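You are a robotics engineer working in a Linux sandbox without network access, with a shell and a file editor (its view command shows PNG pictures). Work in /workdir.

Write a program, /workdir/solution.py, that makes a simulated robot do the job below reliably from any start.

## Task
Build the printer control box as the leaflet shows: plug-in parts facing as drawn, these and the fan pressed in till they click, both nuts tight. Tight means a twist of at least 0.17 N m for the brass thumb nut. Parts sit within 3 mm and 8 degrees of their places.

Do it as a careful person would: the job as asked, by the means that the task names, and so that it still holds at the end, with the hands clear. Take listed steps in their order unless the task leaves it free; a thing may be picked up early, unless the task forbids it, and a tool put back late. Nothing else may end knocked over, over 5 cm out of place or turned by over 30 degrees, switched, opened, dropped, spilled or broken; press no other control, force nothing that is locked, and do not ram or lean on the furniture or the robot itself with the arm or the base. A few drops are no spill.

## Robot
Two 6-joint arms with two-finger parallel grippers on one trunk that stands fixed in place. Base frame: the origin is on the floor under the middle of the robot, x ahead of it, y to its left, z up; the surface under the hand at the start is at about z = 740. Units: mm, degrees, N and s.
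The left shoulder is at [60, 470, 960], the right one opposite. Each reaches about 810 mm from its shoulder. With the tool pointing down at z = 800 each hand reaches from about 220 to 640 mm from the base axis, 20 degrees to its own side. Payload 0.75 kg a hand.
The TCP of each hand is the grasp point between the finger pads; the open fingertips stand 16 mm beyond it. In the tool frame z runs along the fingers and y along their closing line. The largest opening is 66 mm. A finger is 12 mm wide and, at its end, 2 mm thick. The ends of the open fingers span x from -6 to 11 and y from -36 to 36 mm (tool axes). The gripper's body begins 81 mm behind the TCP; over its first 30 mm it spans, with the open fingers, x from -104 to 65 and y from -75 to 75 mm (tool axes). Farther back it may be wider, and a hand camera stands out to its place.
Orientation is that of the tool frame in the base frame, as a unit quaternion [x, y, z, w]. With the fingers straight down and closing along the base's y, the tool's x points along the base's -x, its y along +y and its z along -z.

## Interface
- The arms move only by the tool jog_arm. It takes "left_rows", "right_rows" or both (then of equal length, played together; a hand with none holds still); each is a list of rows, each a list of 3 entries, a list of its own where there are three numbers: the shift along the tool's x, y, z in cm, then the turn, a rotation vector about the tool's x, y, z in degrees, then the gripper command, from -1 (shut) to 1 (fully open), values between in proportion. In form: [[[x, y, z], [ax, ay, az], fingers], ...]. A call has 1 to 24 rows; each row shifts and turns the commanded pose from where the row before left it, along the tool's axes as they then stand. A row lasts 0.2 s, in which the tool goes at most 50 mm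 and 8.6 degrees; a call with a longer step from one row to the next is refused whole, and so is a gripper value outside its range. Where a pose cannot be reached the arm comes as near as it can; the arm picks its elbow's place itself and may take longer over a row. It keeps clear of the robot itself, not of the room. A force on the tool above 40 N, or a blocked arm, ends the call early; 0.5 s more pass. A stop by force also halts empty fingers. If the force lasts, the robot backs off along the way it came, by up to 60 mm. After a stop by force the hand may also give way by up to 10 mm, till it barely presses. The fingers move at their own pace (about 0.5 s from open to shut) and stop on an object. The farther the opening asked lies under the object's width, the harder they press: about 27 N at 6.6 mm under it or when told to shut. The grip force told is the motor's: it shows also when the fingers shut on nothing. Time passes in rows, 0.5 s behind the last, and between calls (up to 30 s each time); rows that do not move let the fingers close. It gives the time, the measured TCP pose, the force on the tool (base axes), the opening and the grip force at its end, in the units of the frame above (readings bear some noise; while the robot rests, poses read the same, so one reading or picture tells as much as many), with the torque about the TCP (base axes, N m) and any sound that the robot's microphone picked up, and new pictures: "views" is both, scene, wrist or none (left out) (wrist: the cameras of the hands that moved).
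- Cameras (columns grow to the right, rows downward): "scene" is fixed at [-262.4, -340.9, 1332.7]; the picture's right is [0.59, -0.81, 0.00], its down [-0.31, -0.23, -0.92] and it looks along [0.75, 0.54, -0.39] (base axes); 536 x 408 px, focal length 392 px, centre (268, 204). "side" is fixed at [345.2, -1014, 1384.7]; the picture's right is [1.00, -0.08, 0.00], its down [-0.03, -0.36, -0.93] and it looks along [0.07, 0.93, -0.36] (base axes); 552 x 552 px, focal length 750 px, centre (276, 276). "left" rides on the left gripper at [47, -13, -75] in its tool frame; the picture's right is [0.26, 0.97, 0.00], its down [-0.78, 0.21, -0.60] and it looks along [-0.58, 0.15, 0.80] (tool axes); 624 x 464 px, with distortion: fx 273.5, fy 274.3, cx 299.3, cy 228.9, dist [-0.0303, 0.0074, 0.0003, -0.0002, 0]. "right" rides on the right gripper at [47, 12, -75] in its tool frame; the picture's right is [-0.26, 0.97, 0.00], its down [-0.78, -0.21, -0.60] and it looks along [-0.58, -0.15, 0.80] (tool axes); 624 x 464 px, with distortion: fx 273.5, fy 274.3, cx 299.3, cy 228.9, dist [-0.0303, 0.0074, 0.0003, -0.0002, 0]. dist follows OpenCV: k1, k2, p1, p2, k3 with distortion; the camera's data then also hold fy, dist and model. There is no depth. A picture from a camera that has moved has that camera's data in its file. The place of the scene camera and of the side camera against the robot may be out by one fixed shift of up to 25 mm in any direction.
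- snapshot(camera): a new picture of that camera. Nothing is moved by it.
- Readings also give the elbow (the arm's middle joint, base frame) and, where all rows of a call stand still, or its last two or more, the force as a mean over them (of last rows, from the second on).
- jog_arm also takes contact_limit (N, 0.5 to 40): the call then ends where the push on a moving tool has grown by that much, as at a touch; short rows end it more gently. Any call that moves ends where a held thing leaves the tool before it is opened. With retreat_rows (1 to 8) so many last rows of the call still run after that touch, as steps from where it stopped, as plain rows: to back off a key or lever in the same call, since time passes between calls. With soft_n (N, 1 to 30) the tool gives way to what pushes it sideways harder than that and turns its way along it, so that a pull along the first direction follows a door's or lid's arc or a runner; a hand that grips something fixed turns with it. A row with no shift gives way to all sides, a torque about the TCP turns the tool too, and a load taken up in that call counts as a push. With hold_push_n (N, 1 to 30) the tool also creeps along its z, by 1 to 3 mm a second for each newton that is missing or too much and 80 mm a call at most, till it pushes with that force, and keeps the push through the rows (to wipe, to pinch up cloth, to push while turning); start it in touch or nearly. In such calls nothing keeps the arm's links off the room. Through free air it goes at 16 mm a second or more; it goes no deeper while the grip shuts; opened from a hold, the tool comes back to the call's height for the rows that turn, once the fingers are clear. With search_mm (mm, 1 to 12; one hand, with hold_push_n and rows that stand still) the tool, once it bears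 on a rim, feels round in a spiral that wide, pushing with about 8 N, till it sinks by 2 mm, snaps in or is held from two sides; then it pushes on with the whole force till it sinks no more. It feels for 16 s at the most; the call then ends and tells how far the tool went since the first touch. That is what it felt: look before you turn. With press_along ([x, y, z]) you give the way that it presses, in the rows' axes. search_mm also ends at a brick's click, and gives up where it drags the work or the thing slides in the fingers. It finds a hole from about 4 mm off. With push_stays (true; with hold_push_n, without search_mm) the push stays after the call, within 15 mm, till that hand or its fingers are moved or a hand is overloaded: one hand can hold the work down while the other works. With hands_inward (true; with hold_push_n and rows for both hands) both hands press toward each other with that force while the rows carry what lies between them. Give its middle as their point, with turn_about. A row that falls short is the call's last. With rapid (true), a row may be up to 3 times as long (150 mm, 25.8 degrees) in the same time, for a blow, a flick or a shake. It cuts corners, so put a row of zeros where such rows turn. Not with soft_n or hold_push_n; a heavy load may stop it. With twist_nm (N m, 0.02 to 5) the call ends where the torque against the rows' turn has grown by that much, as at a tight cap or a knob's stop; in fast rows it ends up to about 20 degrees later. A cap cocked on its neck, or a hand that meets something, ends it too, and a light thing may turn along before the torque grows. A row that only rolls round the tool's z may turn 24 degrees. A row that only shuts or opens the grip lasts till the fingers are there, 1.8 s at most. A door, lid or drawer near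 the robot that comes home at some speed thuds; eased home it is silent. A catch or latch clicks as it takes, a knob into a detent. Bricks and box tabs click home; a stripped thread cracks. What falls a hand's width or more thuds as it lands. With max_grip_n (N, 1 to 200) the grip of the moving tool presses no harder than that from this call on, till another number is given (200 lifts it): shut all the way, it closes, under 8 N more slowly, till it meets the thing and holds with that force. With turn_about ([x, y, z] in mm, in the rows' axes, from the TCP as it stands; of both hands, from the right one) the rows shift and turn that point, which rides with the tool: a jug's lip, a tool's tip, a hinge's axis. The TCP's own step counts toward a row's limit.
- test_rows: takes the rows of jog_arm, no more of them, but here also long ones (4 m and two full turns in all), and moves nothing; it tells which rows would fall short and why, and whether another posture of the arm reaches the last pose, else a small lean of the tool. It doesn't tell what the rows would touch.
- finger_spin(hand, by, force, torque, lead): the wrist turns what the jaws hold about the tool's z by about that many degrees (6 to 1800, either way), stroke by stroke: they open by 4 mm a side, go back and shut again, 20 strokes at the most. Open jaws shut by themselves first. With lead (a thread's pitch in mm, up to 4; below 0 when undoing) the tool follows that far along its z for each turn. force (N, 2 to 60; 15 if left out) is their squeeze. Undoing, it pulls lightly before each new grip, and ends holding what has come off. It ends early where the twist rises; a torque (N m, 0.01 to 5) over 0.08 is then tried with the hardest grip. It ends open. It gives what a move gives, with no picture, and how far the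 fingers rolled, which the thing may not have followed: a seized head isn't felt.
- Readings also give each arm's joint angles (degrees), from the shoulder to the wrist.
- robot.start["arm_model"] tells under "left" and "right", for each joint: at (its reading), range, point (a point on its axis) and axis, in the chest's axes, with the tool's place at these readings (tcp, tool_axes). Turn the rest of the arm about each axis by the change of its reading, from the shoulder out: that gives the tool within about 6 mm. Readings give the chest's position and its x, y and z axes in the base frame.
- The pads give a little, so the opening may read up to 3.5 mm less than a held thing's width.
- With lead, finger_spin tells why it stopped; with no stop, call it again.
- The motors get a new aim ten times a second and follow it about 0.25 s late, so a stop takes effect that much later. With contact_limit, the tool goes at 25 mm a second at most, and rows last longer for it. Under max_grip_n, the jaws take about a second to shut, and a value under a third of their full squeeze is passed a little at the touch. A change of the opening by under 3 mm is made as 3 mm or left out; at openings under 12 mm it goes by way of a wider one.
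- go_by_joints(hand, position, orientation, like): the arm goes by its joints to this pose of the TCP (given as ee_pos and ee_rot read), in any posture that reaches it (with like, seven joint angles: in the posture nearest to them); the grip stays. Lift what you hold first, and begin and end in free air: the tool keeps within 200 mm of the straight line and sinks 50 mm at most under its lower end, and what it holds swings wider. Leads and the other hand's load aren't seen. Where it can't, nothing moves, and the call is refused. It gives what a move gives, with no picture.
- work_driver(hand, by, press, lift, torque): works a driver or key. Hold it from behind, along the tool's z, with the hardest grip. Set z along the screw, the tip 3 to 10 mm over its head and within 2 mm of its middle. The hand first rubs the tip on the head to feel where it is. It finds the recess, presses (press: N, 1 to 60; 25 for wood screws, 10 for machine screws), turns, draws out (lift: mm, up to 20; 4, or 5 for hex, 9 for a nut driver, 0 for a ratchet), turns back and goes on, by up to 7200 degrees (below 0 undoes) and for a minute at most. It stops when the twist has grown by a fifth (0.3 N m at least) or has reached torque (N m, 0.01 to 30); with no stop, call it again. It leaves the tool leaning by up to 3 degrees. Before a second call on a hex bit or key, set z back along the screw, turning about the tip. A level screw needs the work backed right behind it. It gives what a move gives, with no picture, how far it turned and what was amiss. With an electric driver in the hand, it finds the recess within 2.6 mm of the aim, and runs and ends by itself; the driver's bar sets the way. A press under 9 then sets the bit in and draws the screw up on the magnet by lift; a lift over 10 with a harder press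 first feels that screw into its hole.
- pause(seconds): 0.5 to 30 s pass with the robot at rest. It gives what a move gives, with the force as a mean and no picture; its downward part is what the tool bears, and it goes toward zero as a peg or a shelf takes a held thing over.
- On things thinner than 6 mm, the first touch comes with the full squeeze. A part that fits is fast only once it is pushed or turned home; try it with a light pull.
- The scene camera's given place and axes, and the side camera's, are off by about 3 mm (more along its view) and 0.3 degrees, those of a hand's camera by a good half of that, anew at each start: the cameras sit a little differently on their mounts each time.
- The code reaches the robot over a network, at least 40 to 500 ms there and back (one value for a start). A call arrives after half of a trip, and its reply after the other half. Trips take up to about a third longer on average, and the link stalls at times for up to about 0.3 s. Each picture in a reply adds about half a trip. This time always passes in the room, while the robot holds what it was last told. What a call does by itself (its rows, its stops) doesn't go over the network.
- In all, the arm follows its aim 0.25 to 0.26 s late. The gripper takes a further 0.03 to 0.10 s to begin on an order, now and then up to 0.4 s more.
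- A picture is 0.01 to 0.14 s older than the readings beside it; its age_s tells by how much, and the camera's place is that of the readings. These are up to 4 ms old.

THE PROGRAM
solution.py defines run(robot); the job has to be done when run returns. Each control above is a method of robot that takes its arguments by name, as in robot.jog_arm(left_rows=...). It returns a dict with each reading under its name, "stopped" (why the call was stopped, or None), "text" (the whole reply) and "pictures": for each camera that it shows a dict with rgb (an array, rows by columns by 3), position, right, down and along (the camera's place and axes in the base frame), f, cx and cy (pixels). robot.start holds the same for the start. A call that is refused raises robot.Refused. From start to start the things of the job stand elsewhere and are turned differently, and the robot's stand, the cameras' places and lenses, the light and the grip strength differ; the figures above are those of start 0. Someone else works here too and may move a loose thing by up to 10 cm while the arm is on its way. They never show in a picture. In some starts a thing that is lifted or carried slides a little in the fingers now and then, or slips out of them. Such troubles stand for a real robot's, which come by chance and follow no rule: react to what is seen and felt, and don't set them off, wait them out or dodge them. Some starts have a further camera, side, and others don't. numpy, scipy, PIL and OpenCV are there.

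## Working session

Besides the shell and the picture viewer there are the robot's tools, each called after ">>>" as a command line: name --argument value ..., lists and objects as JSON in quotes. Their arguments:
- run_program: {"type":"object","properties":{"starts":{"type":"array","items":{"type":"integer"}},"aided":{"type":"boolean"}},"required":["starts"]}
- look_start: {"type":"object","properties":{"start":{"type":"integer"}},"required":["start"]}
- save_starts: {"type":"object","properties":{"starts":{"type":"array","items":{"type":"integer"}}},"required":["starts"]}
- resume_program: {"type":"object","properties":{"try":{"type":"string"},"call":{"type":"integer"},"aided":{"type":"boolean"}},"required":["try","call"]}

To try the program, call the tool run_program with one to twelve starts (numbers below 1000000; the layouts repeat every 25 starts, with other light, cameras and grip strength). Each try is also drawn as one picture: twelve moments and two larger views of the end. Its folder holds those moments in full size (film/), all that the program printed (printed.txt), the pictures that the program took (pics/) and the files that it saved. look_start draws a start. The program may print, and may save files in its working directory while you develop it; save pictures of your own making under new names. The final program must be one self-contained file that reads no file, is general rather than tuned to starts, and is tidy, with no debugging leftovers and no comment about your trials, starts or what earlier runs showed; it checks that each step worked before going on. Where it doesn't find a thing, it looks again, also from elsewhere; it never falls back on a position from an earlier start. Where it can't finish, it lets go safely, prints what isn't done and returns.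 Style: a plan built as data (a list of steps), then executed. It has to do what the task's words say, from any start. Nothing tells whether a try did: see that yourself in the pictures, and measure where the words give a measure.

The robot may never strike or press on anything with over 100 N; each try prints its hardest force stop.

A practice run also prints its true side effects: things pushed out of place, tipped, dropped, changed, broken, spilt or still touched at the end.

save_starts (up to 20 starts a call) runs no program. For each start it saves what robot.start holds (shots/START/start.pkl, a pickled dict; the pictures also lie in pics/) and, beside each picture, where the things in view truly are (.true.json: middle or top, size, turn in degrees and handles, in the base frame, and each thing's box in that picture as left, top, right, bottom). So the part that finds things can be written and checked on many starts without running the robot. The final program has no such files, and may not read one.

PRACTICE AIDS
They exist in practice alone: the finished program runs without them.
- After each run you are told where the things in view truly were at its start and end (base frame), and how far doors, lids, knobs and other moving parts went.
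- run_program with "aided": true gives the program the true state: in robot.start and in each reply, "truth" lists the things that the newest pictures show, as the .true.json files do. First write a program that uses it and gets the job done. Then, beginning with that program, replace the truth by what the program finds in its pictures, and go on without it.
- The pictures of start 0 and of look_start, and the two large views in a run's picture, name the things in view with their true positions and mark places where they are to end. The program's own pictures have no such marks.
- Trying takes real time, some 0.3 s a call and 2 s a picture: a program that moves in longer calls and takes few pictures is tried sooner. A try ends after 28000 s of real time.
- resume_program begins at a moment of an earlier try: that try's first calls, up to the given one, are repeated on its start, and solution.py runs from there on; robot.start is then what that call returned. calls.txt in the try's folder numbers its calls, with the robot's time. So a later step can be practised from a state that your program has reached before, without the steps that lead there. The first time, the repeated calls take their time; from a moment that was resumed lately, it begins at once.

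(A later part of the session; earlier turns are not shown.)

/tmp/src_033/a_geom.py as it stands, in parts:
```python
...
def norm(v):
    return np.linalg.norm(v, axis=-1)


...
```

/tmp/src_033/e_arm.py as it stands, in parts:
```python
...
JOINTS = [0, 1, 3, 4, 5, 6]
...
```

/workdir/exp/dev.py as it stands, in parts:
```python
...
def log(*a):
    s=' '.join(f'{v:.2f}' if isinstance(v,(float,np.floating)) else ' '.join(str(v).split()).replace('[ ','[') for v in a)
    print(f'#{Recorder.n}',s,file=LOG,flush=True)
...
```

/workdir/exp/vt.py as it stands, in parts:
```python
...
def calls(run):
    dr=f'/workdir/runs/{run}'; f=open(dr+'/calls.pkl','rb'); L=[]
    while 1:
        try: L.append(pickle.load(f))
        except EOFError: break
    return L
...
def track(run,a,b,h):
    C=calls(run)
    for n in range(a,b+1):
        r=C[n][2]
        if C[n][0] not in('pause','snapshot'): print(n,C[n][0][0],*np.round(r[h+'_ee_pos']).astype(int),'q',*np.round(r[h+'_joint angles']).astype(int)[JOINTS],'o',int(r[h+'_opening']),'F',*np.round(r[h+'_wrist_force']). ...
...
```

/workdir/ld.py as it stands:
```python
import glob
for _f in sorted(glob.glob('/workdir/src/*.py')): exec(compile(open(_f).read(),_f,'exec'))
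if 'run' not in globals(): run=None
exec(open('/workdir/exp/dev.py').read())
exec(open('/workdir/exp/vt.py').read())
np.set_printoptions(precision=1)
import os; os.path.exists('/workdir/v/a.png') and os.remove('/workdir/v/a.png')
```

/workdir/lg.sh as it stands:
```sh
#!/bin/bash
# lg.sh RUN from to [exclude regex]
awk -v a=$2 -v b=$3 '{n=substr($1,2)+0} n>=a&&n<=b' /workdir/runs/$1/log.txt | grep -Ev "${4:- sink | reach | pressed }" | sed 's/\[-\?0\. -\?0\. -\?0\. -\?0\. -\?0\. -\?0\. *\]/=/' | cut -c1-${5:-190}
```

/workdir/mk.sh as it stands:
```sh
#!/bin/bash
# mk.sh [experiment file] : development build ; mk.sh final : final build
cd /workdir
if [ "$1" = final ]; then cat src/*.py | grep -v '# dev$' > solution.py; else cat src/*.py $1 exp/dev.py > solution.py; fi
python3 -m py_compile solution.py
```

```bash
cd /workdir; cat src/a_geom.py src/d_camera.py src/e_arm.py src/g_hand.py
```

```text
"""Builds the printer control box with two soft arms, steered by the hand cameras.

Lengths are in mm, angles in degrees, and poses are 4 x 4 matrices.
"""
import contextlib
import copy
import functools
import itertools
from collections import namedtuple

import cv2
import numpy as np
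from scipy.spatial import ConvexHull
from scipy.spatial.transform import Rotation

# ---------------------------------------------------------------- geometry

UP = np.array([0.0, 0.0, 1.0])


def pose(position=(0, 0, 0), rotation=None):
    T = np.eye(4)
    T[:3, 3] = position
    if rotation is not None:
        T[:3, :3] = rotation
    return T


def shift(x=0.0, y=0.0, z=0.0):
    return pose((x, y, z))


def turn(x=0.0, y=0.0, z=0.0):
    """The pose that is turned by this rotation vector."""
    return pose(rotation=cv2.Rodrigues(np.radians([x, y, z]))[0])


def rotvec(T):
    return Rotation.from_matrix(T[:3, :3]).as_rotvec(degrees=True)


def inverse(T):
    return pose(-T[:3, :3].T @ T[:3, 3], T[:3, :3].T)


def carry(T, points):
    """Points given in the frame T, in the frame that T is given in."""
    return np.asarray(points, float) @ T[:3, :3].T + T[:3, 3]


def nudge(T, twist):
    """T shifted by twist[:3] and turned about its own origin by twist[3:], in the outer axes."""
    return pose(T[:3, 3] + twist[:3], (turn(*twist[3:]) @ T)[:3, :3])


def gap(A, B):
    """The twist that nudges A to B."""
    return np.r_[B[:3, 3] - A[:3, 3], rotvec(B[:3, :3] @ A[:3, :3].T)]


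def unit(v):
    return v / np.maximum(np.linalg.norm(v, axis=-1, keepdims=True), 1e-9)


def norm(v):
    return np.linalg.norm(v, axis=-1)


def angle(u, v):
    return np.degrees(np.arccos(np.clip(unit(u) @ unit(v), -1, 1)))


def heading(v):
    return np.degrees(np.arctan2(v[1], v[0]))


# ---------------------------------------------------------------- kinematics

ELBOW_OFFSET, UPPER_ARM, FOREARM, HAND = 59.55, 300.0, 300.0, 199.7
DOWN = turn(y=180)


class Chain:
    """One arm: waist, shoulder, elbow, forearm roll, wrist pitch, wrist roll."""

    def __init__(self, shoulder, sense):
        self.shoulder, self.sense = shoulder, sense

    def frames(self, q):
        """The frame of each joint, and last that of the tool."""
        s = self.sense
        links = [pose(self.shoulder) @ turn(z=s * q[0]), turn(y=q[1]),
                 shift(ELBOW_OFFSET, 0, UPPER_ARM) @ turn(y=q[2]),
                 shift(z=FOREARM) @ turn(z=s * q[3]), turn(y=q[4]), turn(z=s * q[5]), shift(z=HAND)]
        return list(itertools.accumulate(links, np.matmul))

    def forward(self, q):
        return self.frames(q)[-1]

    def jacobian(self, q, point=(0, 0, 0)):
        """Shift (mm) of a point of the tool and turn (degrees) for one degree of each joint."""
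        frames = self.frames(q)
        axes = np.array([F[:3, 1] if j in (1, 2, 4) else self.sense * F[:3, 2]
                         for j, F in enumerate(frames[:6])])
        levers = carry(frames[-1], point) - np.array([F[:3, 3] for F in frames[:6]])
        return np.c_[np.radians(np.cross(axes, levers)), axes].T

    def solve(self, T):
        """Joint angles for one pose or a stack of poses, elbow up and wrist bent down."""
        R = T[..., :3, :3]
        wrist = T[..., :3, 3] - HAND * R[..., 2] - self.shoulder
        upper, crook = np.hypot(ELBOW_OFFSET, UPPER_ARM), np.arctan2(ELBOW_OFFSET, UPPER_ARM)
        waist = np.arctan2(wrist[..., 1], wrist[..., 0])
        bend = np.arccos(np.clip((norm(wrist) ** 2 - upper ** 2 - FOREARM ** 2)
                                 / (2 * upper * FOREARM), -1, 1))
        lift = (np.arctan2(norm(wrist[..., :2]), wrist[..., 2])
                - np.arctan2(FOREARM * np.sin(bend), upper + FOREARM * np.cos(bend)))
        cw, sw = np.cos(waist)[..., None], np.sin(waist)[..., None]
        cf, sf = np.cos(lift + bend)[..., None], np.sin(lift + bend)[..., None]
        outward = cw * R[..., 0, :] + sw * R[..., 1, :]
        x = cf * outward - sf * R[..., 2, :]
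        y = cw * R[..., 1, :] - sw * R[..., 0, :]
        z = sf * outward + cf * R[..., 2, :]
        s = self.sense
        return np.degrees(np.stack([
            s * waist, lift - crook, bend + crook, s * np.arctan2(y[..., 2], x[..., 2]),
            np.arccos(np.clip(z[..., 2], -1, 1)), s * np.arctan2(z[..., 1], -z[..., 0])], axis=-1))


# ---------------------------------------------------------------- the hand cameras

FULL_OPENING = 66.0


class Camera:
    """A hand camera: where it sits on the tool, its white balance and what the fingers hide."""

    def __init__(self, picture, tool):
        self.lens = Lens(picture)
        self.told_mount = inverse(tool) @ self.told_pose(picture)
        self.mount = self.told_mount.copy()
        self.gain = np.ones(3)

    @staticmethod
    def told_pose(picture):
        u, _, v = np.linalg.svd(np.array([picture["right"], picture["down"], picture["along"]]).T)
        return pose(picture["position"], u @ v)

    def finger_pixels(self, points, opening, side):
        return self.lens.project(carry(inverse(self.mount), (points + (0, opening / 2, 0)) * (1, side, 1)))

    def hidden(self, opening):
        mask = np.zeros((self.lens.height, self.lens.width), np.uint8)
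        for side, hull in itertools.product((-1, 1), FINGER_HULLS):
            corners = np.round(self.finger_pixels(hull, opening, side)).astype(np.int32)
            cv2.fillConvexPoly(mask, cv2.convexHull(corners), 1)
        return widen(mask, 3)

    def calibrate(self, images, opening):
        """Finds the true mount from the outline of the dark fingers, which stand alike in all images."""
        lines = [np.linspace(a, b, count + 4)[2:-2] for a, b, count in FINGER_EDGES]
        points = np.concatenate(lines)
        ahead = np.concatenate([line + 0.1 * unit(line[1] - line[0]) for line in lines])
        mean = np.mean(images, axis=0) * self.gain
        silhouette = np.clip(mean[..., [0, 0, 0]], 75, 110)
        for reach in (16, 12, 8, 4, 2, 2):
            view = View(self.lens, silhouette if reach > 2 else mean, self.mount, None)
            rows, borders = [], []
            for side in (-1, 1):
                pixels = self.finger_pixels(points, opening, side)
                normals = unit((self.finger_pixels(ahead, opening, side) - pixels)[:, ::-1] * (1, -1))
                inward = self.finger_pixels(np.array([[3.0, 4.0, -5.0]]), opening, side) - pixels
                normals *= -np.sign(np.sum(normals * inward, axis=1))[:, None]
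                borders.append(view.sharp_borders(pixels, normals, reach))
                moved = [self.finger_pixels(points - step * (1, side, 1), opening, side) for step in np.eye(3)]
                rows.append(np.sum((moved - pixels) * normals, axis=2).T)
            J, (miss, strength) = np.concatenate(rows), np.concatenate(borders, axis=1)
            step = np.zeros(3)
            for round_ in range(5):
                weight = strength / (1 + ((miss - J @ step) * (1 + round_) / reach) ** 2)
                step = np.linalg.solve(J.T @ (J * weight[:, None]) + np.eye(3), J.T @ (weight * miss))
            self.mount[:3, 3] += step

    def balance(self, images):
        """Sets the white balance by the bench, which is the commonest colour in these images."""
        pixels = np.concatenate([image[~self.hidden(FULL_OPENING)][::7] for image in images]) + 1.0
        tints = np.log(pixels[:, ::2] / pixels[:, 1:2])
        middle = np.log(BENCH_COLOUR[::2] / BENCH_COLOUR[1])
        for width in (0.25, 0.15, 0.1, 0.07, 0.05, 0.05, 0.05):
            bench = (norm(tints - middle) < width) & (pixels[:, 0] > 80)
            middle = tints[bench].mean(0)
        self.gain = BENCH_COLOUR / np.percentile(pixels[bench], 70, axis=0)


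# ---------------------------------------------------------------- the arms

# How far a joint's command must lead it before it moves: for friction, for friction under load and for
# sag, the last two for each metre of the hand's lever about the joint.
FRICTION = np.array([0.15, 0.38, 0.05, 0.15, 0.22, 0.19])
LOAD_FRICTION = np.array([0, 1.6, 1.37, 0, 0, 0])
SAG = np.array([0, 2.93, 1.0, 4.0, 0, 0])
STIFFNESS = np.array([150, 220, 340, 80, 135, 11])  # N m for each radian
JOINTS = [0, 1, 3, 4, 5, 6]


class Arm:
    """One arm. `reading` and `command` are the motors' angles; poses going in and out are true ones."""

    def __init__(self, robot, name):
        self.robot, self.name = robot, name
        shoulder = np.add(robot.start["chest position"], robot.start["arm_model"][name]["point"][1])
        self.chain = Chain(np.round(shoulder), -1 if name == "left" else 1)
        self.offsets = np.zeros(6)
        self.more_lead, self.more_slack = np.zeros(6), np.zeros(6)
        self.clicked = False
        self.take(robot.start)
        self.command, self.jaws = self.reading, self.opening

    def take(self, reply):
        """Takes the readings from a reply and tells whether the call ran to its end."""
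        self.reply = reply
        self.clicked |= any(sound in reply["text"] for sound in ("snap", "click"))
        self.opening = reply[self.name + "_opening"]
        coarse = np.array(reply[self.name + "_joint angles"])[JOINTS]
        miss = reply[self.name + "_ee_pos"] - self.chain.forward(coarse)[:3, 3]
        self.reading = coarse + np.linalg.pinv(self.chain.jacobian(coarse)[:3]) @ miss
        if reply["stopped"]:
            self.command = self.reading
        return not reply["stopped"]

    @property
    def joints(self):
        return self.reading + self.offsets

    @property
    def push(self):
        return self.reply[self.name + "_wrist_force"][2]

    @property
    def tool(self):
        return self.chain.forward(self.joints)

    def send(self, command):
        """Gives the motors an absolute command near by, which is truer than rows are."""
        goal = self.chain.forward(command)
        try:
            reply = self.robot.go_by_joints(hand=self.name, position=goal[:3, 3].tolist(),
                                            orientation=Rotation.from_matrix(goal[:3, :3]).as_quat().tolist(),
                                            like=self.reply[self.name + "_joint angles"])
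        except self.robot.Refused:
            return self.play([command])
        self.command = command
        return self.take(reply)

    def play(self, commands, pace=8.0, **options):
        """Sends the motors through these angles in short rows that turn the tool by `pace` at most."""
        rows, here = [], self.chain.forward(self.command)
        for command in commands:
            change = command - self.command
            speeds = [self.chain.jacobian(q) @ change for q in np.linspace(self.command, command, 4)]
            count = int(max(max(norm(v[:3]) / 42, norm(v[3:]) / pace) for v in speeds)) + 1
            for q in np.linspace(self.command, command, count + 1)[1:]:
                step, here = inverse(here) @ self.chain.forward(q), self.chain.forward(q)
                rows.append([*np.round([step[:3, 3] / 10, rotvec(step)], 7).tolist(), min(2 * self.jaws / FULL_OPENING - 1, 1)])
            self.command = command
        for first in range(0, len(rows), 24):
            if not self.take(self.robot.jog_arm(**{self.name + "_rows": rows[first:first + 24]}, **options)):
                return False
        return True

    def lead(self, q, change):
        """How far each command has to be ahead of its joint for the joint to make this change."""
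        levers = -np.degrees(self.chain.jacobian(q, (0, 0, -110))[2]) / 1000
        slack = FRICTION + LOAD_FRICTION * np.abs(levers) + self.more_slack
        return np.clip(change / 0.05, -1, 1) * slack - SAG * levers + self.more_lead

    def follow(self, path):
        """Moves through these true joint angles; where a joint turns about, its slack is taken up first."""
        commands = [self.command]
        for before, q in zip([self.joints] + path, path):
            taut = before - self.offsets + self.lead(before, q - before)
            if np.abs(taut - commands[-1]).max() > 0.7:
                commands.append(taut)
            commands.append(q - self.offsets + self.lead(q, q - before))
        return self.play(commands[1:])

    def step(self, T, free=False):
        """Moves the tool a short way to T. A step through free air also shows how great the slack is."""
        q = self.chain.solve(T)
        change, far = q - self.joints, norm(gap(self.tool, T)[:3]) > 5
        lead, lag = self.lead(q, change), self.command - self.reading
        if far and np.abs(lead - lag)[:3].max() > 0.6:
            self.send(self.command + 0.8 * (lead - lag))
        arrived = self.send(q - self.offsets + lead)
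        if free and arrived and self.push < 8:
            shortfall = 0.25 * np.clip(q - self.joints, -0.4, 0.4) * (np.abs(change) > 0.1) * (np.abs(change) < 4)
            self.more_lead += shortfall
            self.more_slack += shortfall * np.sign(change)
        return arrived

    def press(self, T, force):
        """Presses down on what the fingertips bear on, plumb with T, each joint giving its due share."""
        here, below = (self.chain.solve(shift(z=self.tool[2, 3] - T[2, 3] - drop) @ T) for drop in (0, 1))
        torques = -force * np.degrees(self.chain.jacobian(here, FINGER_TIP)[2]) / 1000
        command = below - self.offsets + self.lead(here, 2 * (below - here)) + np.degrees(torques / STIFFNESS)
        return self.play(np.linspace(self.command, command, 4)[1:])

    def press_till_click(self, T, most, stray):
        """Presses harder and harder till a click is heard, the push reads `most`, or the hand strays this far aside."""
        for force in range(6, 50, 3):
            miss = carry(self.tool, FINGER_TIP) - carry(T, FINGER_TIP)
            if self.clicked or self.push > most or norm(miss[:2]) > stray or miss[2] < -4 or not self.press(T, force):
                break
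            log('   pressed', force, gap(T, self.tool)[:3], self.reply[self.name + '_wrist_force'], self.clicked)  # dev

    def roll(self, to, pace, **options):
        """Rolls the wrist to this angle about the tool's z; gives how far it went and whether it was stopped."""
        before = self.joints[5]
        ended = self.play([np.r_[self.command[:5], self.chain.sense * to - self.offsets[5]]], pace, **options)
        return abs(self.joints[5] - before), not ended

    def twist(self, torque):
        """Turns the fingertips slowly about their middle by up to 60 degrees; tells whether this torque ended it."""
        rows = {self.name + "_rows": [[[0, 0, 0], [0, 0, 2.5], -1]] * 24}
        self.take(self.robot.jog_arm(**rows, turn_about=[FINGER_TIP[0], 0, 0], twist_nm=torque))
        return "torque" in (self.reply["stopped"] or "")

    def relax(self):
        """Takes the strain off the joints without moving them."""
        self.send(self.reading + self.lead(self.joints, np.zeros(6)))

    def set_jaws(self, opening):
        self.jaws = opening
        self.play([self.command])


# ---------------------------------------------------------------- moving and looking with one hand

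JOINT_RANGE = np.array([[-100, -70, 25, -120, 16, -168], [100, 66, 165, 120, 121, 168]])
GRIPPER_BLOCKS = [((-22, 22), (-75, 75), (-100, -66)), ((44, 62), (-22, 22), (-92, -74)),
                  ((-104, -50), (-22, 22), (-135, -103)), ((-45, 28), (-35, 35), (-190, -100))]
Shot = namedtuple("Shot", "hand image reading opening")


@functools.lru_cache(maxsize=None)
def hand_points(opening):
    """Points all over the fingers and the gripper, and the room that each of them needs."""
    points, needs = [], []
    for z in (16.6, 14.5, 12, 9, 6, 2, -2, -7, -12, -18, -25, -32, -40, -50, -60):
        low, high, inner, outer = (np.interp(z, (-40, 16.6), ends) for ends in ((-22, -1), (23, 8.8), (5.7, 0), (27, 2.1)))
        for x, y, side in itertools.product(np.linspace(low, high, 6), np.linspace(inner, outer, 3), (-1, 1)):
            points.append((x, side * (y + opening / 2), z))
            needs.append(0.07 * (16.6 - z))
    for spans in GRIPPER_BLOCKS:
        block = list(itertools.product(*(np.linspace(a, b, int((b - a) / 19) + 2) for a, b in spans)))
        points += block
        needs += [8.0] * len(block)
    return np.array(points), np.array(needs)


def spare_range(q):
    """How far these joint angles are from the nearest end of their working range."""
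    return np.minimum(q - JOINT_RANGE[0], JOINT_RANGE[1] - q).min(-1)


class Hand(Arm):
    """An arm with its camera, which keeps itself and what it holds clear of the things on the bench."""

    def __init__(self, robot, name, bench):
        super().__init__(robot, name)
        self.bench = bench
        self.camera = Camera(robot.start["pictures"][name], self.tool)
        self.held = self.grip = self.way = None
        self.grip_edges, self.askew = 0.0, False
        self.home = shift(290, 0.95 * self.chain.shoulder[1], BENCH + 220) @ DOWN

    def shoot(self):
        self.take(self.robot.pause(seconds=0.5))
        rgb = self.robot.snapshot(camera=self.name)["pictures"][self.name]["rgb"]
        return Shot(self, self.camera.lens.straighten(rgb), self.reading, self.opening)

    def view(self, shot):
        camera = self.camera
        return View(camera.lens, shot.image * camera.gain, self.chain.forward(shot.reading + self.offsets) @ camera.mount,
                    camera.hidden(shot.opening))

    def reaches(self, T, margin=0):
        return spare_range(self.chain.solve(T)) >= margin

    def leeway(self, T):
        """The least spare room round the hand and its load with the tool at T."""
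        points, needs = hand_points(round(max(self.opening, self.jaws)))
        if self.held:
            load = carry(self.grip, self.held.shape.points[::5])
            points, needs = np.r_[points, load], np.r_[needs, np.zeros(len(load))]
        return (self.bench.room(carry(T, points), [self.held]) - needs).min()

    def route(self, T):
        """Joint angles that lead to T, over the lowest arch that gains room as it leaves its two ends."""
        ends = [(end, self.leeway(end)) for end in (self.tool, T)]
        for lift in (0, 20, 45, 80, 130, 190):
            level = max(self.tool[2, 3], T[2, 3]) + lift - 20
            path = [np.clip(self.chain.solve(shift(z=level - end[2, 3]) @ end), *JOINT_RANGE)
                    for end, _ in ends if lift and level > end[2, 3] + 5] + [self.chain.solve(T)]
            between = [self.chain.forward(q) for a, b in zip([self.joints] + path, path)
                       for q in np.linspace(a, b, int(np.abs((b - a) / (2, 2, 3, 5, 5, 12)).max()) + 3)[1:-1]]
            if all(self.leeway(here) + 2 >= min(28, *(room + 0.25 * norm(here[:3, 3] - end[:3, 3]) for end, room in ends))
                   for here in between):
                break
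        return path

    def move(self, T):
        while not self.follow(self.route(T)):
            if self.held or "left the tool" not in self.reply["stopped"]:
                raise Trouble("the %s arm was stopped on its way" % self.name)

    def line(self, T):
        """Moves the tool straight to T."""
        twist = gap(self.tool, T)
        shares = np.linspace(0, 1, int(norm(twist[:3]) / 12) + 2)[1:]
        return self.follow([self.chain.solve(nudge(self.tool, share * twist)) for share in shares])

    def reach(self, T, tolerance=1.0):
        """Steps through free air to T and corrects what the fingertips missed it by; height counts half."""
        for last in (False, False, False, True):
            arrived = self.step(T, free=True)
            miss = carry(T, FINGER_TIP) - carry(self.tool, FINGER_TIP)
            if not arrived or (self.push > 11 and miss[2] < -3) or (last and miss[2] < -5):
                raise Trouble("the %s hand met something on its way" % self.name)
            if norm(miss * (1, 1, 0.5)) < tolerance:
                break
        log('   reach', 4 if last else 1, miss, self.more_lead[1:3] * 10, self.more_slack[1:3] * 10)  # dev

    def sink(self, T, heights, strain=1.8):
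        """Steps down through these heights above T till the hand is held up by this much; gives the height reached."""
        for height in heights:
            before = self.tool[2, 3]
            self.step(shift(z=height) @ T)
            log('   sink', height, gap(T, self.tool)[:3], self.reply[self.name + '_wrist_force'][2])  # dev
            if self.tool[2, 3] - T[2, 3] > height + strain and before - self.tool[2, 3] < 0.6:
                break
        return self.tool[2, 3] - T[2, 3]

    def park(self):
        if norm(gap(self.tool, self.home)) > 25:
            self.move(self.home)

    def viewpoints(self, point, distance):
        """The tool poses in reach that show the point from this distance, and the directions they see it from."""
        outward = heading(point - self.chain.shoulder)
        leans = np.array([turn(z=outward) @ turn(y=-lean) @ turn(x=side)
                          for lean in (-15, 0, 15, 30, 45) for side in (-30, -15, 0, 15, 30)])
        aims = carry(self.camera.mount, distance * unit(np.array([(0, -0.45, 1), (0, -0.12, 1)])))
        rolls = np.array([turn(z=roll) @ DOWN @ pose(-aim) for roll in range(0, 360, 20) for aim in aims])
        poses = (pose(point) @ leans[:, None] @ rolls).reshape(-1, 4, 4)
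        poses = poses[self.reaches(poses)]
        return poses, unit((poses @ self.camera.mount)[:, :3, 3] - point)

    def travel(self, poses):
        """A measure of the way to each pose, about in seconds."""
        return np.abs((self.chain.solve(poses) - self.joints) / (25, 25, 30, 40, 40, 40)).max(-1)

    def shoot_from(self, poses, costs):
        """Takes a picture from the cheapest of these poses that has room."""
        self.jaws = 0 if self.held else FULL_OPENING
        for T in poses[np.argsort(costs)]:
            if self.leeway(T) > 20:
                self.move(T)
                return self.shoot()
        raise Trouble("there is no free place to look from")
```

```bash
cd /workdir; export OMP_NUM_THREADS=1; cat > /tmp/t.py <<'E'
exec(open('/workdir/ld.py').read())
track('033_start43',1646,1668,'left'); print(); track('033_start39',1324,1338,'right')
E
python3 /tmp/t.py;  X='head pan|reach [0-9]'; ./lg.sh 033_start39 1330 1400 "$X|sink" 170; ./lg.sh 033_start43 1651 1690 "$X" 170
```

```text
1646 j 416 55 857 q 50 48 54 -1 80 -133 o 65 F 0 0 -4
1647 j 410 59 833 q 58 39 80 -29 54 -110 o 65 F 2 -3 2
1650 j 409 60 831 q 58 39 80 -29 54 -110 o 57 F 0 1 3
1651 g 410 59 823 q 58 39 81 -30 52 -108 o 56 F -3 1 15
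1652 j 347 404 976 q 17 -10 118 -6 72 -24 o 57 F 8 -2 0
1653 j 281 452 960 q 6 -21 131 -2 72 2 o 57 F 7 -2 0
1654 j 381 146 926 q 36 11 108 33 43 36 o 65 F -5 3 0
1657 j 330 -26 982 q 63 35 54 -4 78 108 o 65 F -6 12 -4
1660 j 331 -26 983 q 63 35 53 -5 79 108 o 65 F -6 11 -2
1661 j 391 23 984 q 60 34 56 -20 80 -73 o 65 F 7 -12 2
1662 j 408 34 834 q 60 43 72 -28 58 -110 o 65 F 1 -2 3
1665 j 408 34 832 q 60 43 72 -28 58 -110 o 57 F -1 -1 2
1666 g 408 34 813 q 60 44 74 -30 55 -108 o 57 F 1 -2 2
1667 g 410 34 812 q 60 45 73 -30 55 -108 o 57 F -3 4 -2
1668 g 408 34 812 q 60 44 74 -30 55 -107 o 57 F 5 -8 -4

1324 j 347 153 835 q 61 60 40 22 51 139 o 45 F 2 4 1
1327 g 346 150 826 q 60 61 42 22 50 138 o 45 F -6 -10 0
1328 g 347 151 820 q 60 61 42 22 48 138 o 45 F 2 4 1
1329 g 347 152 822 q 60 61 42 22 48 137 o 45 F -3 -6 -3
1332 g 348 152 818 q 60 62 42 22 48 138 o 45 F 2 3 1
1333 g 347 151 814 q 60 62 42 23 47 137 o 45 F 6 10 -4
1334 g 347 152 817 q 60 62 42 23 48 137 o 45 F -2 -2 -6
1335 g 350 155 824 q 60 61 42 22 47 138 o 45 F 11 17 -4
1338 j 475 -144 809 q 30 33 100 50 28 97 o 45 F 3 1 2
#1331 in hand  0.83 0.84 0.89 = 45.80
#1335 TROUBLE the right hand met something on its way
#1337 in hand  0.82 0.83 0.88 = 45.80
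#1340 in hand  0.85 0.86 0.86 [0.1 0. 0. -0.1 0.1 -0. ] 45.80
#1352 see hood 0.90 0.90 [1.3 1.2 1.1 0.1 -0.2 0. ] 0.18
#1356 way hood 0 5.85 [('right', 46, 34, 34, [346, 158, 756], 0)] 2
#1364 see hood 0.83 0.85 [-0.7 -1.1 0.5 0.3 -0.1 0. ] -6.99
#1370 see hood 0.86 0.87 [-0. 0. -0.2 -0.1 0.1 -0.1] -6.97
#1376 grip 46.60 45.80
#1381 in hand NEW 0.79 0.80 0.77 [0.3 0.1 -0.3 -0. 0.1 0.1] 45.80
#1384 in hand  0.76 0.76 0.73 [0.1 0.1 -0.1 -0.1 0.1 0. ] 45.80
#1389 in hand  0.77 0.78 0.79 = 45.80
#1394 feeler [0. 0.]
#1651 TROUBLE the left hand met something on its way
#1659 way hood 0 2.22 [('left', 46, 24, 24, [563, 52, 756], 0)] 2
#1664 see hood 0.87 0.93 [0.9 1.1 -2.2 0.3 -0.9 -0.1] 36.58
#1670 see hood 0.78 0.89 [-0.3 -0.1 -0.5 -0. -0.2 0. ] 37.29
#1673 grip 46.60 46.00
#1682 == STEP 19 take the hands clear
#1684 real 3087.69 cpu 111.30
```

```bash
cd /workdir; python3 - <<'E'
import glob,re,numpy as np
R=[]
for f in sorted(glob.glob('runs/033_*/log.txt')):
    for l in open(f):
        m=re.match(r'#(\d+) reach (\d) \[(.*?)\]',l)
        if m: R.append((f[9:16],int(m[1]),int(m[2]),np.array(m[3].split(),float)))
print(len(R),sum(r[2]==4 for r in R))
for r in R:
    if r[2]==4 and np.linalg.norm(r[3]*[1,1,.5])>1.3: print(r)
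E
python3 - <<'E'
exec(open('/workdir/ld.py').read())
C=calls('033_start39')
for n in range(1324,1336):
    r=C[n][2]; print(n,C[n][0],np.array(r['right_joint angles'])[JOINTS],C[n+1][3]['right'][0]-np.array(r['right_joint angles'])[JOINTS],r['right_ee_pos'])
E
```

```text
1314 183
('start37', 434, 4, array([-1.5,  0.2, -2.4]))
('start37', 469, 4, array([-1.3, -0.1, -2.2]))
('start37', 639, 4, array([-1.7,  1.2, -2.2]))
('start37', 1200, 4, array([ 1.3, -0.8,  0.6]))
('start37', 1339, 4, array([-1. , -0.5, -2. ]))
('start38', 415, 4, array([1.1, 0.9, 0.5]))
('start38', 637, 4, array([ 0. , -0.5,  3.3]))
('start38', 1100, 4, array([-1.1,  1. , -0.4]))
('start38', 1148, 4, array([-0.9, -0.3, -2.4]))
('start38', 1508, 4, array([ 0.4, -1.1,  2.4]))
('start38', 1562, 4, array([ 0.1, -0.7,  2.4]))
('start38', 1730, 4, array([ 0.5, -1. ,  1.7]))
('start39', 949, 4, array([ 0.4, -1.4,  0.8]))
('start40', 831, 4, array([ 0.5, -1.7,  1.3]))
('start40', 1065, 4, array([-0.6,  1.1, -1. ]))
('start40', 1114, 4, array([-0.8, -1.5, -3.6]))
('start40', 1241, 4, array([ 1.7, -1. ,  0.9]))
('start40', 1527, 4, array([ 0.5, -1.4,  2.2]))
('start41', 309, 4, array([-1.3,  0.1, -1.5]))
('start41', 712, 4, array([-1. ,  0.9, -2.3]))
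('start41', 850, 4, array([-1.2,  1.4, -2.7]))
('start41', 921, 4, array([-1.2,  0.3, -2.4]))
('start41', 1658, 4, array([ 1.7, -1.8,  3. ]))
('start41', 1879, 4, array([1.4, 1.7, 0.8]))
('start42', 234, 4, array([ 1.6, -1.1,  0.8]))
('start42', 573, 4, array([-2.1,  0.2, -1.1]))
('start42', 988, 4, array([-0.1,  1.8, -3. ]))
('start43', 347, 4, array([ 1. , -1.2,  0.7]))
('start43', 505, 4, array([-0.1,  1.6, -1.7]))
('start43', 582, 4, array([-2.2,  2.4, -3.7]))
('start43', 614, 4, array([-1.2,  1.8, -1.4]))
('start43', 846, 4, array([ 1.1, -0.7, -0.4]))
('start43', 1542, 4, array([0.6, 0.8, 1.9]))
('start45', 433, 4, array([ 1.9, -1.1,  4.5]))
('start45', 1309, 4, array([ 0.6,  1.3, -0. ]))
('start45', 1356, 4, array([-1.1, -1.1, -1.7]))
('start46', 539, 4, array([-1.5,  0.1, -0.4]))
('start46', 665, 4, array([ 1.3, -0.2,  0.6]))
('start46', 1441, 4, array([ 0.7, -1.1,  0.8]))
('start46', 1470, 4, array([-1.2,  0.6,  0.4]))
('start46', 1657, 4, array([ 0.8, -1.2,  1.2]))
('start46', 1751, 4, array([-0.8,  1. , -1.9]))
('start46', 1802, 4, array([-2.1,  0.3, -3.6]))
('start69', 1327, 4, array([1.8, 1.9, 3.1]))
1324 jog_arm [ 60.6  60.5  40.3  21.5  50.6 138.9] [-0.1 -1.   0.8  0.5 -1.  -0.3] [346.8, 152.7, 835.3]
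1325 pause [ 60.6  60.5  41.   21.7  49.9 138.8] [-0.1 -1.   0.1  0.3 -0.3 -0.2] [346.2, 151.8, 831.1]Traceback (most recent call last):
  File "<stdin>", line 4, in <module>
KeyError: 'right_joint angles'
```

```bash
cd /workdir; ./mk.sh; cat cfg.txt; for r in runs/033_*; do rm -rf $r/film; done
```

```text
{'cap':3200}
```

>>> run_program --starts '[100,101,102,103,104,105,106,107,108,109]'

```text
start 100: the program ran to its end; ended at 2029 s after 1685 calls; force stops 0; side effects: none; picture: runs/034_start100/film.png
truly, at the start (base frame, mm): main board middle [474.0, 407.0, 767.0], turned -100.0 degrees; case hood middle [473.0, -165.0, 769.0], turned -109.0 degrees; motor driver middle [432.0, 511.0, 756.0], turned -63.0 degrees; motor driver middle [377.0, 510.0, 756.0], turned -111.0 degrees; motor driver middle [323.0, 507.0, 750.0], turned -168.0 degrees; motor driver middle [431.0, 299.0, 756.0], turned -3.0 degrees; red blade fuse middle [394.0, 324.0, 751.0], turned -92.0 degrees; blue blade fuse middle [324.0, 449.0, 743.0], turned -165.0 degrees; green terminal plug middle [481.0, 25.0, 754.0], turned 69.0 degrees; orange terminal plug middle [450.0, 2.0, 754.0], turned -110.0 degrees; radio module middle [357.0, 324.0, 762.0], turned -100.0 degrees; case fan middle [362.0, -82.0, 758.0], turned -95.0 degrees; brass thumb nut middle [357.0, -137.0, 755.0], turned -95.0 degrees; brass thumb nut middle [352.0, -183.0, 755.0], turned -95.0 degrees; hood board middle [428.0, -85.0, 747.0], turned -95.0 degrees; module board middle [435.0, 414.0, 748.0], turned -100.0 degrees
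truly, at the end (base frame, mm): main board middle [450.0, 156.0, 763.0], turned -90.0 degrees; case hood middle [451.0, 156.0, 778.0], turned -90.0 degrees; motor driver middle [482.0, 170.0, 765.0], turned -90.0 degrees; motor driver middle [482.0, 142.0, 765.0], turned -89.0 degrees; motor driver middle [482.0, 114.0, 765.0], turned -89.0 degrees; motor driver middle [482.0, 198.0, 765.0], turned -89.0 degrees; red blade fuse middle [418.0, 203.0, 764.0], turned 90.0 degrees; blue blade fuse middle [418.0, 179.0, 764.0], turned 90.0 degrees; green terminal plug middle [416.0, 147.0, 765.0], turned -90.0 degrees; orange terminal plug middle [416.0, 113.0, 765.0], turned -90.0 degrees; radio module middle [449.0, 201.0, 768.0], turned -90.0 degrees; case fan middle [451.0, 156.0, 799.0], turned -89.0 degrees; brass thumb nut middle [450.0, 239.0, 796.0], turned 169.0 degrees; brass thumb nut middle [451.0, 73.0, 796.0], turned 142.0 degrees; module board middle [436.0, 416.0, 748.0], turned -100.0 degrees; control case middle [450.0, 156.0, 769.0], turned -90.0 degrees
The control box is built.

start 101: the program ran to its end; ended at 2499 s after 1825 calls; force stops 0; side effects: none; picture: runs/034_start101/film.png
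truly, at the start (base frame, mm): main board middle [548.0, 258.0, 766.0], turned -95.0 degrees; case hood middle [528.0, -154.0, 769.0], turned -85.0 degrees; motor driver middle [369.0, 386.0, 751.0], turned -178.0 degrees; motor driver middle [385.0, 327.0, 756.0], turned -135.0 degrees; motor driver middle [364.0, 218.0, 750.0], turned -163.0 degrees; red blade fuse middle [462.0, 246.0, 751.0], turned -147.0 degrees; green terminal plug middle [424.0, -99.0, 758.0], turned -89.0 degrees; orange terminal plug middle [480.0, -283.0, 754.0], turned 79.0 degrees; radio module middle [417.0, 213.0, 762.0], turned -90.0 degrees; case fan middle [425.0, -196.0, 758.0], turned -89.0 degrees; brass thumb nut middle [425.0, -251.0, 755.0], turned -89.0 degrees; brass thumb nut middle [528.0, -279.0, 755.0], turned 3.0 degrees; hood board middle [491.0, -193.0, 747.0], turned -89.0 degrees; control case middle [508.0, 60.0, 769.0], turned -90.0 degrees; module board middle [478.0, 315.0, 748.0], turned -90.0 degrees
truly, at the end (base frame, mm): main board middle [501.0, 52.0, 763.0], turned -82.0 degrees; case hood middle [501.0, 52.0, 778.0], turned -82.0 degrees; motor driver middle [538.0, 14.0, 765.0], turned -82.0 degrees; green terminal plug middle [468.0, 39.0, 765.0], turned -81.0 degrees; orange terminal plug middle [473.0, 6.0, 765.0], turned -82.0 degrees; case fan middle [501.0, 52.0, 799.0], turned -172.0 degrees; brass thumb nut middle [489.0, 134.0, 796.0], turned -109.0 degrees; brass thumb nut middle [512.0, -30.0, 796.0], turned -107.0 degrees; module board middle [479.0, 312.0, 748.0], turned -90.0 degrees; hood board middle [489.0, -194.0, 747.0], turned -89.0 degrees
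Trying again to plug the driver into socket Y, as the left arm was stopped on its way.
Trying again to plug the driver into socket Y, as the driver slipped out of the fingers.
Trying again to plug the driver into socket E, as the left hand met something on its way.
Trying again to plug the driver into socket E, as the driver was not gripped.
Trying again to plug the driver into socket E, as the driver was caught in the box.
Trying again to set a nut on the left stud, as the left arm was stopped on its way.
Trying again to set a nut on the left stud, as the nut slipped out of the fingers.
The control box is built.

start 102: the program ran to its end; ended at 2259 s after 1698 calls; force stops 0; side effects: none; picture: runs/034_start102/film.png
truly, at the start (base frame, mm): main board middle [575.0, 394.0, 766.0], turned -140.0 degrees; case hood middle [588.0, -201.0, 769.0], turned -97.0 degrees; motor driver middle [527.0, 232.0, 756.0], turned 4.0 degrees; motor driver middle [578.0, 235.0, 756.0], turned -123.0 degrees; motor driver middle [437.0, 184.0, 748.0], turned -115.0 degrees; motor driver middle [428.0, 301.0, 756.0], turned 115.0 degrees; red blade fuse middle [584.0, 200.0, 747.0], turned -73.0 degrees; blue blade fuse middle [420.0, 227.0, 751.0], turned -143.0 degrees; green terminal plug middle [421.0, -249.0, 746.0], turned 79.0 degrees; orange terminal plug middle [471.0, -73.0, 754.0], turned -177.0 degrees; radio module middle [456.0, 225.0, 762.0], turned -87.0 degrees; case fan middle [487.0, -191.0, 758.0], turned -97.0 degrees; brass thumb nut middle [480.0, -246.0, 755.0], turned -97.0 degrees; brass thumb nut middle [474.0, -291.0, 755.0], turned -97.0 degrees; module board middle [512.0, 330.0, 748.0], turned -87.0 degrees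; hood board middle [553.0, -197.0, 747.0], turned -97.0 degrees
truly, at the end (base frame, mm): main board middle [551.0, 53.0, 763.0], turned -90.0 degrees; case hood middle [551.0, 52.0, 778.0], turned -90.0 degrees; motor driver middle [583.0, 67.0, 765.0], turned -91.0 degrees; motor driver middle [583.0, 11.0, 765.0], turned -91.0 degrees; motor driver middle [583.0, 95.0, 765.0], turned -90.0 degrees; motor driver middle [583.0, 39.0, 765.0], turned -91.0 degrees; red blade fuse middle [519.0, 101.0, 764.0], turned -91.0 degrees; blue blade fuse middle [519.0, 77.0, 764.0], turned 89.0 degrees; green terminal plug middle [517.0, 46.0, 765.0], turned -90.0 degrees; orange terminal plug middle [517.0, 11.0, 765.0], turned -90.0 degrees; radio module middle [551.0, 98.0, 769.0], turned -91.0 degrees; case fan middle [551.0, 52.0, 799.0], turned 0.0 degrees; brass thumb nut middle [551.0, 136.0, 796.0], turned 137.0 degrees; brass thumb nut middle [551.0, -30.0, 796.0], turned -174.0 degrees; module board middle [512.0, 330.0, 748.0], turned -87.0 degrees; hood board middle [553.0, -196.0, 747.0], turned -97.0 degrees
The control box is built.

start 103: the program ran to its end; ended at 2444 s after 1862 calls; force stops 0; side effects: none; picture: runs/034_start103/film.png
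truly, at the start (base frame, mm): main board middle [574.0, 355.0, 767.0], turned 91.0 degrees; case hood middle [564.0, -195.0, 769.0], turned -90.0 degrees; motor driver middle [412.0, 380.0, 750.0], turned 158.0 degrees; motor driver middle [496.0, 360.0, 756.0], turned 167.0 degrees; motor driver middle [497.0, 182.0, 751.0], turned 161.0 degrees; motor driver middle [581.0, 252.0, 756.0], turned -21.0 degrees; red blade fuse middle [516.0, 257.0, 751.0], turned -48.0 degrees; blue blade fuse middle [484.0, 397.0, 751.0], turned 172.0 degrees; green terminal plug middle [430.0, -74.0, 754.0], turned 15.0 degrees; orange terminal plug middle [484.0, -144.0, 754.0], turned 150.0 degrees; radio module middle [467.0, 213.0, 762.0], turned -90.0 degrees; case fan middle [418.0, -291.0, 755.0], turned 94.0 degrees; brass thumb nut middle [596.0, -61.0, 749.0], turned -87.0 degrees; brass thumb nut middle [429.0, -141.0, 755.0], turned -142.0 degrees; module board middle [528.0, 315.0, 748.0], turned -90.0 degrees; hood board middle [528.0, -195.0, 747.0], turned -90.0 degrees
truly, at the end (base frame, mm): main board middle [550.0, 52.0, 763.0], turned -89.0 degrees; case hood middle [550.0, 52.0, 778.0], turned -90.0 degrees; motor driver middle [583.0, 10.0, 765.0], turned -90.0 degrees; motor driver middle [583.0, 38.0, 765.0], turned -89.0 degrees; motor driver middle [582.0, 94.0, 765.0], turned -89.0 degrees; motor driver middle [582.0, 66.0, 765.0], turned -89.0 degrees; red blade fuse middle [518.0, 99.0, 764.0], turned 90.0 degrees; green terminal plug middle [517.0, 43.0, 765.0], turned -89.0 degrees; orange terminal plug middle [517.0, 9.0, 765.0], turned -90.0 degrees; radio module middle [549.0, 97.0, 768.0], turned -90.0 degrees; case fan middle [550.0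, 52.0, 799.0], turned 0.0 degrees; brass thumb nut middle [551.0, -31.0, 796.0], turned -144.0 degrees; brass thumb nut middle [549.0, 135.0, 796.0], turned 19.0 degrees; module board middle [529.0, 314.0, 748.0], turned -90.0 degrees; hood board middle [528.0, -195.0, 747.0], turned -90.0 degrees
The control box is built.

start 104: the program ran to its end; ended at 2139 s after 1711 calls; force stops 0; side effects: none; picture: runs/034_start104/film.png
truly, at the start (base frame, mm): main board middle [490.0, 388.0, 767.0], turned -81.0 degrees; case hood middle [474.0, -156.0, 769.0], turned -98.0 degrees; motor driver middle [345.0, 436.0, 756.0], turned 127.0 degrees; motor driver middle [365.0, 323.0, 756.0], turned -157.0 degrees; motor driver middle [387.0, 405.0, 758.0], turned -81.0 degrees; motor driver middle [329.0, 373.0, 749.0], turned 168.0 degrees; red blade fuse middle [353.0, 266.0, 743.0], turned -86.0 degrees; blue blade fuse middle [419.0, 350.0, 751.0], turned 108.0 degrees; green terminal plug middle [397.0, -10.0, 750.0], turned -138.0 degrees; orange terminal plug middle [327.0, -102.0, 746.0], turned 175.0 degrees; radio module middle [407.0, 272.0, 762.0], turned -81.0 degrees; case fan middle [357.0, -152.0, 758.0], turned -104.0 degrees; brass thumb nut middle [365.0, -200.0, 755.0], turned -98.0 degrees; brass thumb nut middle [366.0, -90.0, 755.0], turned -110.0 degrees; control case middle [458.0, 110.0, 769.0], turned -90.0 degrees; hood board middle [439.0, -151.0, 747.0], turned -98.0 degrees
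truly, at the end (base frame, mm): main board middle [453.0, 106.0, 763.0], turned -90.0 degrees; case hood middle [453.0, 106.0, 778.0], turned -90.0 degrees; motor driver middle [485.0, 92.0, 765.0], turned -90.0 degrees; motor driver middle [485.0, 120.0, 765.0], turned -89.0 degrees; motor driver middle [485.0, 148.0, 765.0], turned -90.0 degrees; motor driver middle [485.0, 64.0, 765.0], turned -88.0 degrees; red blade fuse middle [421.0, 154.0, 764.0], turned 90.0 degrees; blue blade fuse middle [421.0, 130.0, 764.0], turned 90.0 degrees; green terminal plug middle [419.0, 98.0, 765.0], turned -91.0 degrees; orange terminal plug middle [419.0, 64.0, 765.0], turned -90.0 degrees; radio module middle [452.0, 151.0, 769.0], turned -90.0 degrees; case fan middle [453.0, 106.0, 799.0], turned 0.0 degrees; brass thumb nut middle [453.0, 23.0, 796.0], turned 153.0 degrees; brass thumb nut middle [453.0, 189.0, 796.0], turned 81.0 degrees; module board middle [451.0, 382.0, 748.0], turned -81.0 degrees; hood board middle [438.0, -152.0, 747.0], turned -98.0 degrees
The control box is built.

start 105: the program ran to its end; ended at 2252 s after 1583 calls; force stops 0; side effects: none; picture: runs/034_start105/film.png
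truly, at the start (base frame, mm): main board middle [598.0, 312.0, 767.0], turned -84.0 degrees; case hood middle [564.0, -195.0, 769.0], turned -90.0 degrees; motor driver middle [413.0, 317.0, 749.0], turned -121.0 degrees; motor driver middle [558.0, 418.0, 756.0], turned -44.0 degrees; motor driver middle [422.0, 177.0, 748.0], turned -89.0 degrees; motor driver middle [430.0, 419.0, 756.0], turned 37.0 degrees; red blade fuse middle [502.0, 411.0, 751.0], turned -62.0 degrees; blue blade fuse middle [449.0, 292.0, 751.0], turned 15.0 degrees; green terminal plug middle [432.0, -94.0, 754.0], turned 147.0 degrees; orange terminal plug middle [475.0, -71.0, 754.0], turned 91.0 degrees; radio module middle [467.0, 213.0, 762.0], turned -90.0 degrees; case fan middle [422.0, -155.0, 756.0], turned -97.0 degrees; brass thumb nut middle [421.0, -237.0, 751.0], turned -81.0 degrees; brass thumb nut middle [462.0, -299.0, 755.0], turned -90.0 degrees; module board middle [528.0, 315.0, 748.0], turned -90.0 degrees; control case middle [558.0, 60.0, 769.0], turned -90.0 degrees
truly, at the end (base frame, mm): main board middle [550.0, 54.0, 763.0], turned -89.0 degrees; case hood middle [550.0, 54.0, 778.0], turned -89.0 degrees; green terminal plug middle [516.0, 45.0, 765.0], turned -89.0 degrees; case fan middle [550.0, 54.0, 799.0], turned -179.0 degrees; brass thumb nut middle [551.0, -29.0, 796.0], turned 159.0 degrees; brass thumb nut middle [548.0, 137.0, 796.0], turned 112.0 degrees; module board middle [530.0, 309.0, 748.0], turned -89.0 degrees; hood board middle [528.0, -195.0, 747.0], turned -90.0 degrees
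The control box is built.

start 106: the program ran to its end; ended at 2423 s after 1773 calls; force stops 0; side effects: none; picture: runs/034_start106/film.png
truly, at the start (base frame, mm): main board middle [589.0, 350.0, 767.0], turned -97.0 degrees; case hood middle [564.0, -145.0, 769.0], turned -90.0 degrees; motor driver middle [549.0, 241.0, 751.0], turned -96.0 degrees; motor driver middle [448.0, 342.0, 756.0], turned -177.0 degrees; motor driver middle [450.0, 253.0, 756.0], turned -124.0 degrees; motor driver middle [496.0, 459.0, 756.0], turned -11.0 degrees; red blade fuse middle [509.0, 316.0, 751.0], turned 12.0 degrees; blue blade fuse middle [504.0, 369.0, 751.0], turned 2.0 degrees; green terminal plug middle [438.0, -9.0, 746.0], turned 0.0 degrees; orange terminal plug middle [433.0, -53.0, 754.0], turned -144.0 degrees; case fan middle [462.0, -148.0, 758.0], turned -90.0 degrees; brass thumb nut middle [415.0, -211.0, 752.0], turned -86.0 degrees; brass thumb nut middle [462.0, -249.0, 755.0], turned -90.0 degrees; module board middle [537.0, 375.0, 748.0], turned -87.0 degrees; hood board middle [528.0, -145.0, 747.0], turned -90.0 degrees; control case middle [558.0, 110.0, 769.0], turned -90.0 degrees
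truly, at the end (base frame, mm): main board middle [551.0, 105.0, 763.0], turned -90.0 degrees; case hood middle [552.0, 105.0, 778.0], turned -90.0 degrees; green terminal plug middle [517.0, 97.0, 765.0], turned -90.0 degrees; case fan middle [552.0, 105.0, 799.0], turned -180.0 degrees; brass thumb nut middle [551.0, 21.0, 796.0], turned -89.0 degrees; brass thumb nut middle [551.0, 187.0, 796.0], turned -162.0 degrees; module board middle [539.0, 376.0, 748.0], turned -87.0 degrees; hood board middle [527.0, -146.0, 747.0], turned -90.0 degrees
Trying again to plug the red fuse into socket 10A, as the red fuse was not where it had been.
The control box is built.

start 107: the program ran to its end; ended at 2527 s after 1608 calls; force stops 0; side effects: none; picture: runs/034_start107/film.png
truly, at the start (base frame, mm): main board middle [523.0, 305.0, 767.0], turned -92.0 degrees; case hood middle [535.0, -189.0, 769.0], turned -87.0 degrees; motor driver middle [427.0, 408.0, 758.0], turned -92.0 degrees; motor driver middle [387.0, 300.0, 756.0], turned -160.0 degrees; motor driver middle [373.0, 343.0, 749.0], turned 175.0 degrees; motor driver middle [450.0, 359.0, 756.0], turned -4.0 degrees; red blade fuse middle [467.0, 217.0, 751.0], turned 73.0 degrees; blue blade fuse middle [390.0, 225.0, 751.0], turned 71.0 degrees; green terminal plug middle [419.0, -70.0, 754.0], turned 166.0 degrees; orange terminal plug middle [372.0, -86.0, 746.0], turned 91.0 degrees; radio module middle [418.0, 208.0, 762.0], turned -92.0 degrees; case fan middle [390.0, -194.0, 756.0], turned 59.0 degrees; brass thumb nut middle [436.0, -252.0, 755.0], turned -87.0 degrees; brass thumb nut middle [438.0, -298.0, 755.0], turned -87.0 degrees; module board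 middle [483.0, 307.0, 748.0], turned -92.0 degrees; control case middle [508.0, 60.0, 769.0], turned -90.0 degrees
truly, at the end (base frame, mm): main board middle [501.0, 55.0, 763.0], turned -91.0 degrees; case hood middle [501.0, 55.0, 778.0], turned 89.0 degrees; motor driver middle [534.0, 97.0, 765.0], turned -90.0 degrees; motor driver middle [533.0, 41.0, 765.0], turned -91.0 degrees; motor driver middle [533.0, 69.0, 765.0], turned -91.0 degrees; motor driver middle [532.0, 13.0, 765.0], turned -91.0 degrees; red blade fuse middle [470.0, 104.0, 764.0], turned 89.0 degrees; blue blade fuse middle [470.0, 80.0, 764.0], turned 88.0 degrees; green terminal plug middle [467.0, 48.0, 765.0], turned -92.0 degrees; orange terminal plug middle [466.0, 14.0, 765.0], turned -90.0 degrees; radio module middle [501.0, 100.0, 768.0], turned -91.0 degrees; case fan middle [501.0, 55.0, 799.0], turned 179.0 degrees; brass thumb nut middle [503.0, 138.0, 796.0], turned 5.0 degrees; brass thumb nut middle [500.0, -28.0, 796.0], turned 170.0 degrees; module board middle [481.0, 308.0, 748.0], turned -93.0 degrees; hood board middle [497.0, -190.0, 747.0], turned -87.0 degrees
Trying again to put the hood on, as the right arm was stopped on its way.
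Trying again to put the hood on, as the hood slipped out of the fingers.
The control box is built.

start 108: the program ran to its end; ended at 2325 s after 1774 calls; force stops 1, the hardest at 43 N; side effects: none; picture: runs/034_start108/film.png
truly, at the start (base frame, mm): main board middle [539.0, 322.0, 767.0], turned -95.0 degrees; case hood middle [536.0, -198.0, 769.0], turned -91.0 degrees; motor driver middle [407.0, 355.0, 756.0], turned 60.0 degrees; motor driver middle [456.0, 335.0, 756.0], turned -5.0 degrees; motor driver middle [453.0, 182.0, 748.0], turned 55.0 degrees; motor driver middle [410.0, 406.0, 756.0], turned -113.0 degrees; red blade fuse middle [475.0, 403.0, 751.0], turned -30.0 degrees; blue blade fuse middle [397.0, 313.0, 751.0], turned 175.0 degrees; green terminal plug middle [451.0, -128.0, 754.0], turned -58.0 degrees; orange terminal plug middle [446.0, -295.0, 754.0], turned 43.0 degrees; radio module middle [431.0, 229.0, 762.0], turned -95.0 degrees; case fan middle [407.0, -204.0, 758.0], turned 2.0 degrees; brass thumb nut middle [408.0, -263.0, 755.0], turned 57.0 degrees; brass thumb nut middle [371.0, -135.0, 747.0], turned -151.0 degrees; module board middle [499.0, 326.0, 748.0], turned -95.0 degrees; hood board middle [500.0, -198.0, 747.0], turned -91.0 degrees
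truly, at the end (base frame, mm): case hood middle [499.0, 53.0, 778.0], turned -90.0 degrees; case fan middle [499.0, 53.0, 799.0], turned -90.0 degrees; brass thumb nut middle [499.0, -29.0, 796.0], turned -41.0 degrees; brass thumb nut middle [500.0, 137.0, 796.0], turned 112.0 degrees; module board middle [499.0, 325.0, 748.0], turned -95.0 degrees; hood board middle [499.0, -197.0, 747.0], turned -91.0 degrees
Trying again to plug the driver into socket E, as the driver did not click.
The control box is built.

start 109: the program ran to its end; ended at 2341 s after 1868 calls; force stops 0; side effects: none; picture: runs/034_start109/film.png
truly, at the start (base frame, mm): main board middle [535.0, 442.0, 764.0], turned 116.0 degrees; case hood middle [514.0, -145.0, 769.0], turned -90.0 degrees; motor driver middle [489.0, 228.0, 748.0], turned -133.0 degrees; motor driver middle [385.0, 278.0, 756.0], turned 139.0 degrees; motor driver middle [444.0, 329.0, 756.0], turned 170.0 degrees; motor driver middle [395.0, 465.0, 756.0], turned -11.0 degrees; red blade fuse middle [443.0, 263.0, 751.0], turned 46.0 degrees; blue blade fuse middle [486.0, 274.0, 751.0], turned 58.0 degrees; green terminal plug middle [437.0, -56.0, 754.0], turned -86.0 degrees; orange terminal plug middle [399.0, -188.0, 754.0], turned 134.0 degrees; radio module middle [417.0, 263.0, 762.0], turned -90.0 degrees; case fan middle [367.0, -135.0, 755.0], turned -16.0 degrees; brass thumb nut middle [459.0, -11.0, 750.0], turned -72.0 degrees; brass thumb nut middle [412.0, -249.0, 755.0], turned -90.0 degrees; module board middle [478.0, 365.0, 748.0], turned -90.0 degrees; hood board middle [478.0, -145.0, 747.0], turned -90.0 degrees
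truly, at the end (base frame, mm): main board middle [501.0, 105.0, 763.0], turned -91.0 degrees; case hood middle [501.0, 105.0, 778.0], turned -91.0 degrees; motor driver middle [533.0, 146.0, 765.0], turned -91.0 degrees; motor driver middle [533.0, 118.0, 765.0], turned -91.0 degrees; motor driver middle [533.0, 90.0, 765.0], turned -91.0 degrees; motor driver middle [532.0, 62.0, 765.0], turned -89.0 degrees; orange terminal plug middle [466.0, 63.0, 765.0], turned -91.0 degrees; case fan middle [501.0, 105.0, 799.0], turned -91.0 degrees; brass thumb nut middle [499.0, 22.0, 796.0], turned -89.0 degrees; brass thumb nut middle [502.0, 188.0, 796.0], turned 171.0 degrees; module board middle [479.0, 365.0, 748.0], turned -90.0 degrees; hood board middle [478.0, -145.0, 747.0], turned -90.0 degrees
Trying again to plug the driver into socket X, as the driver did not click.
The control box is built.
```

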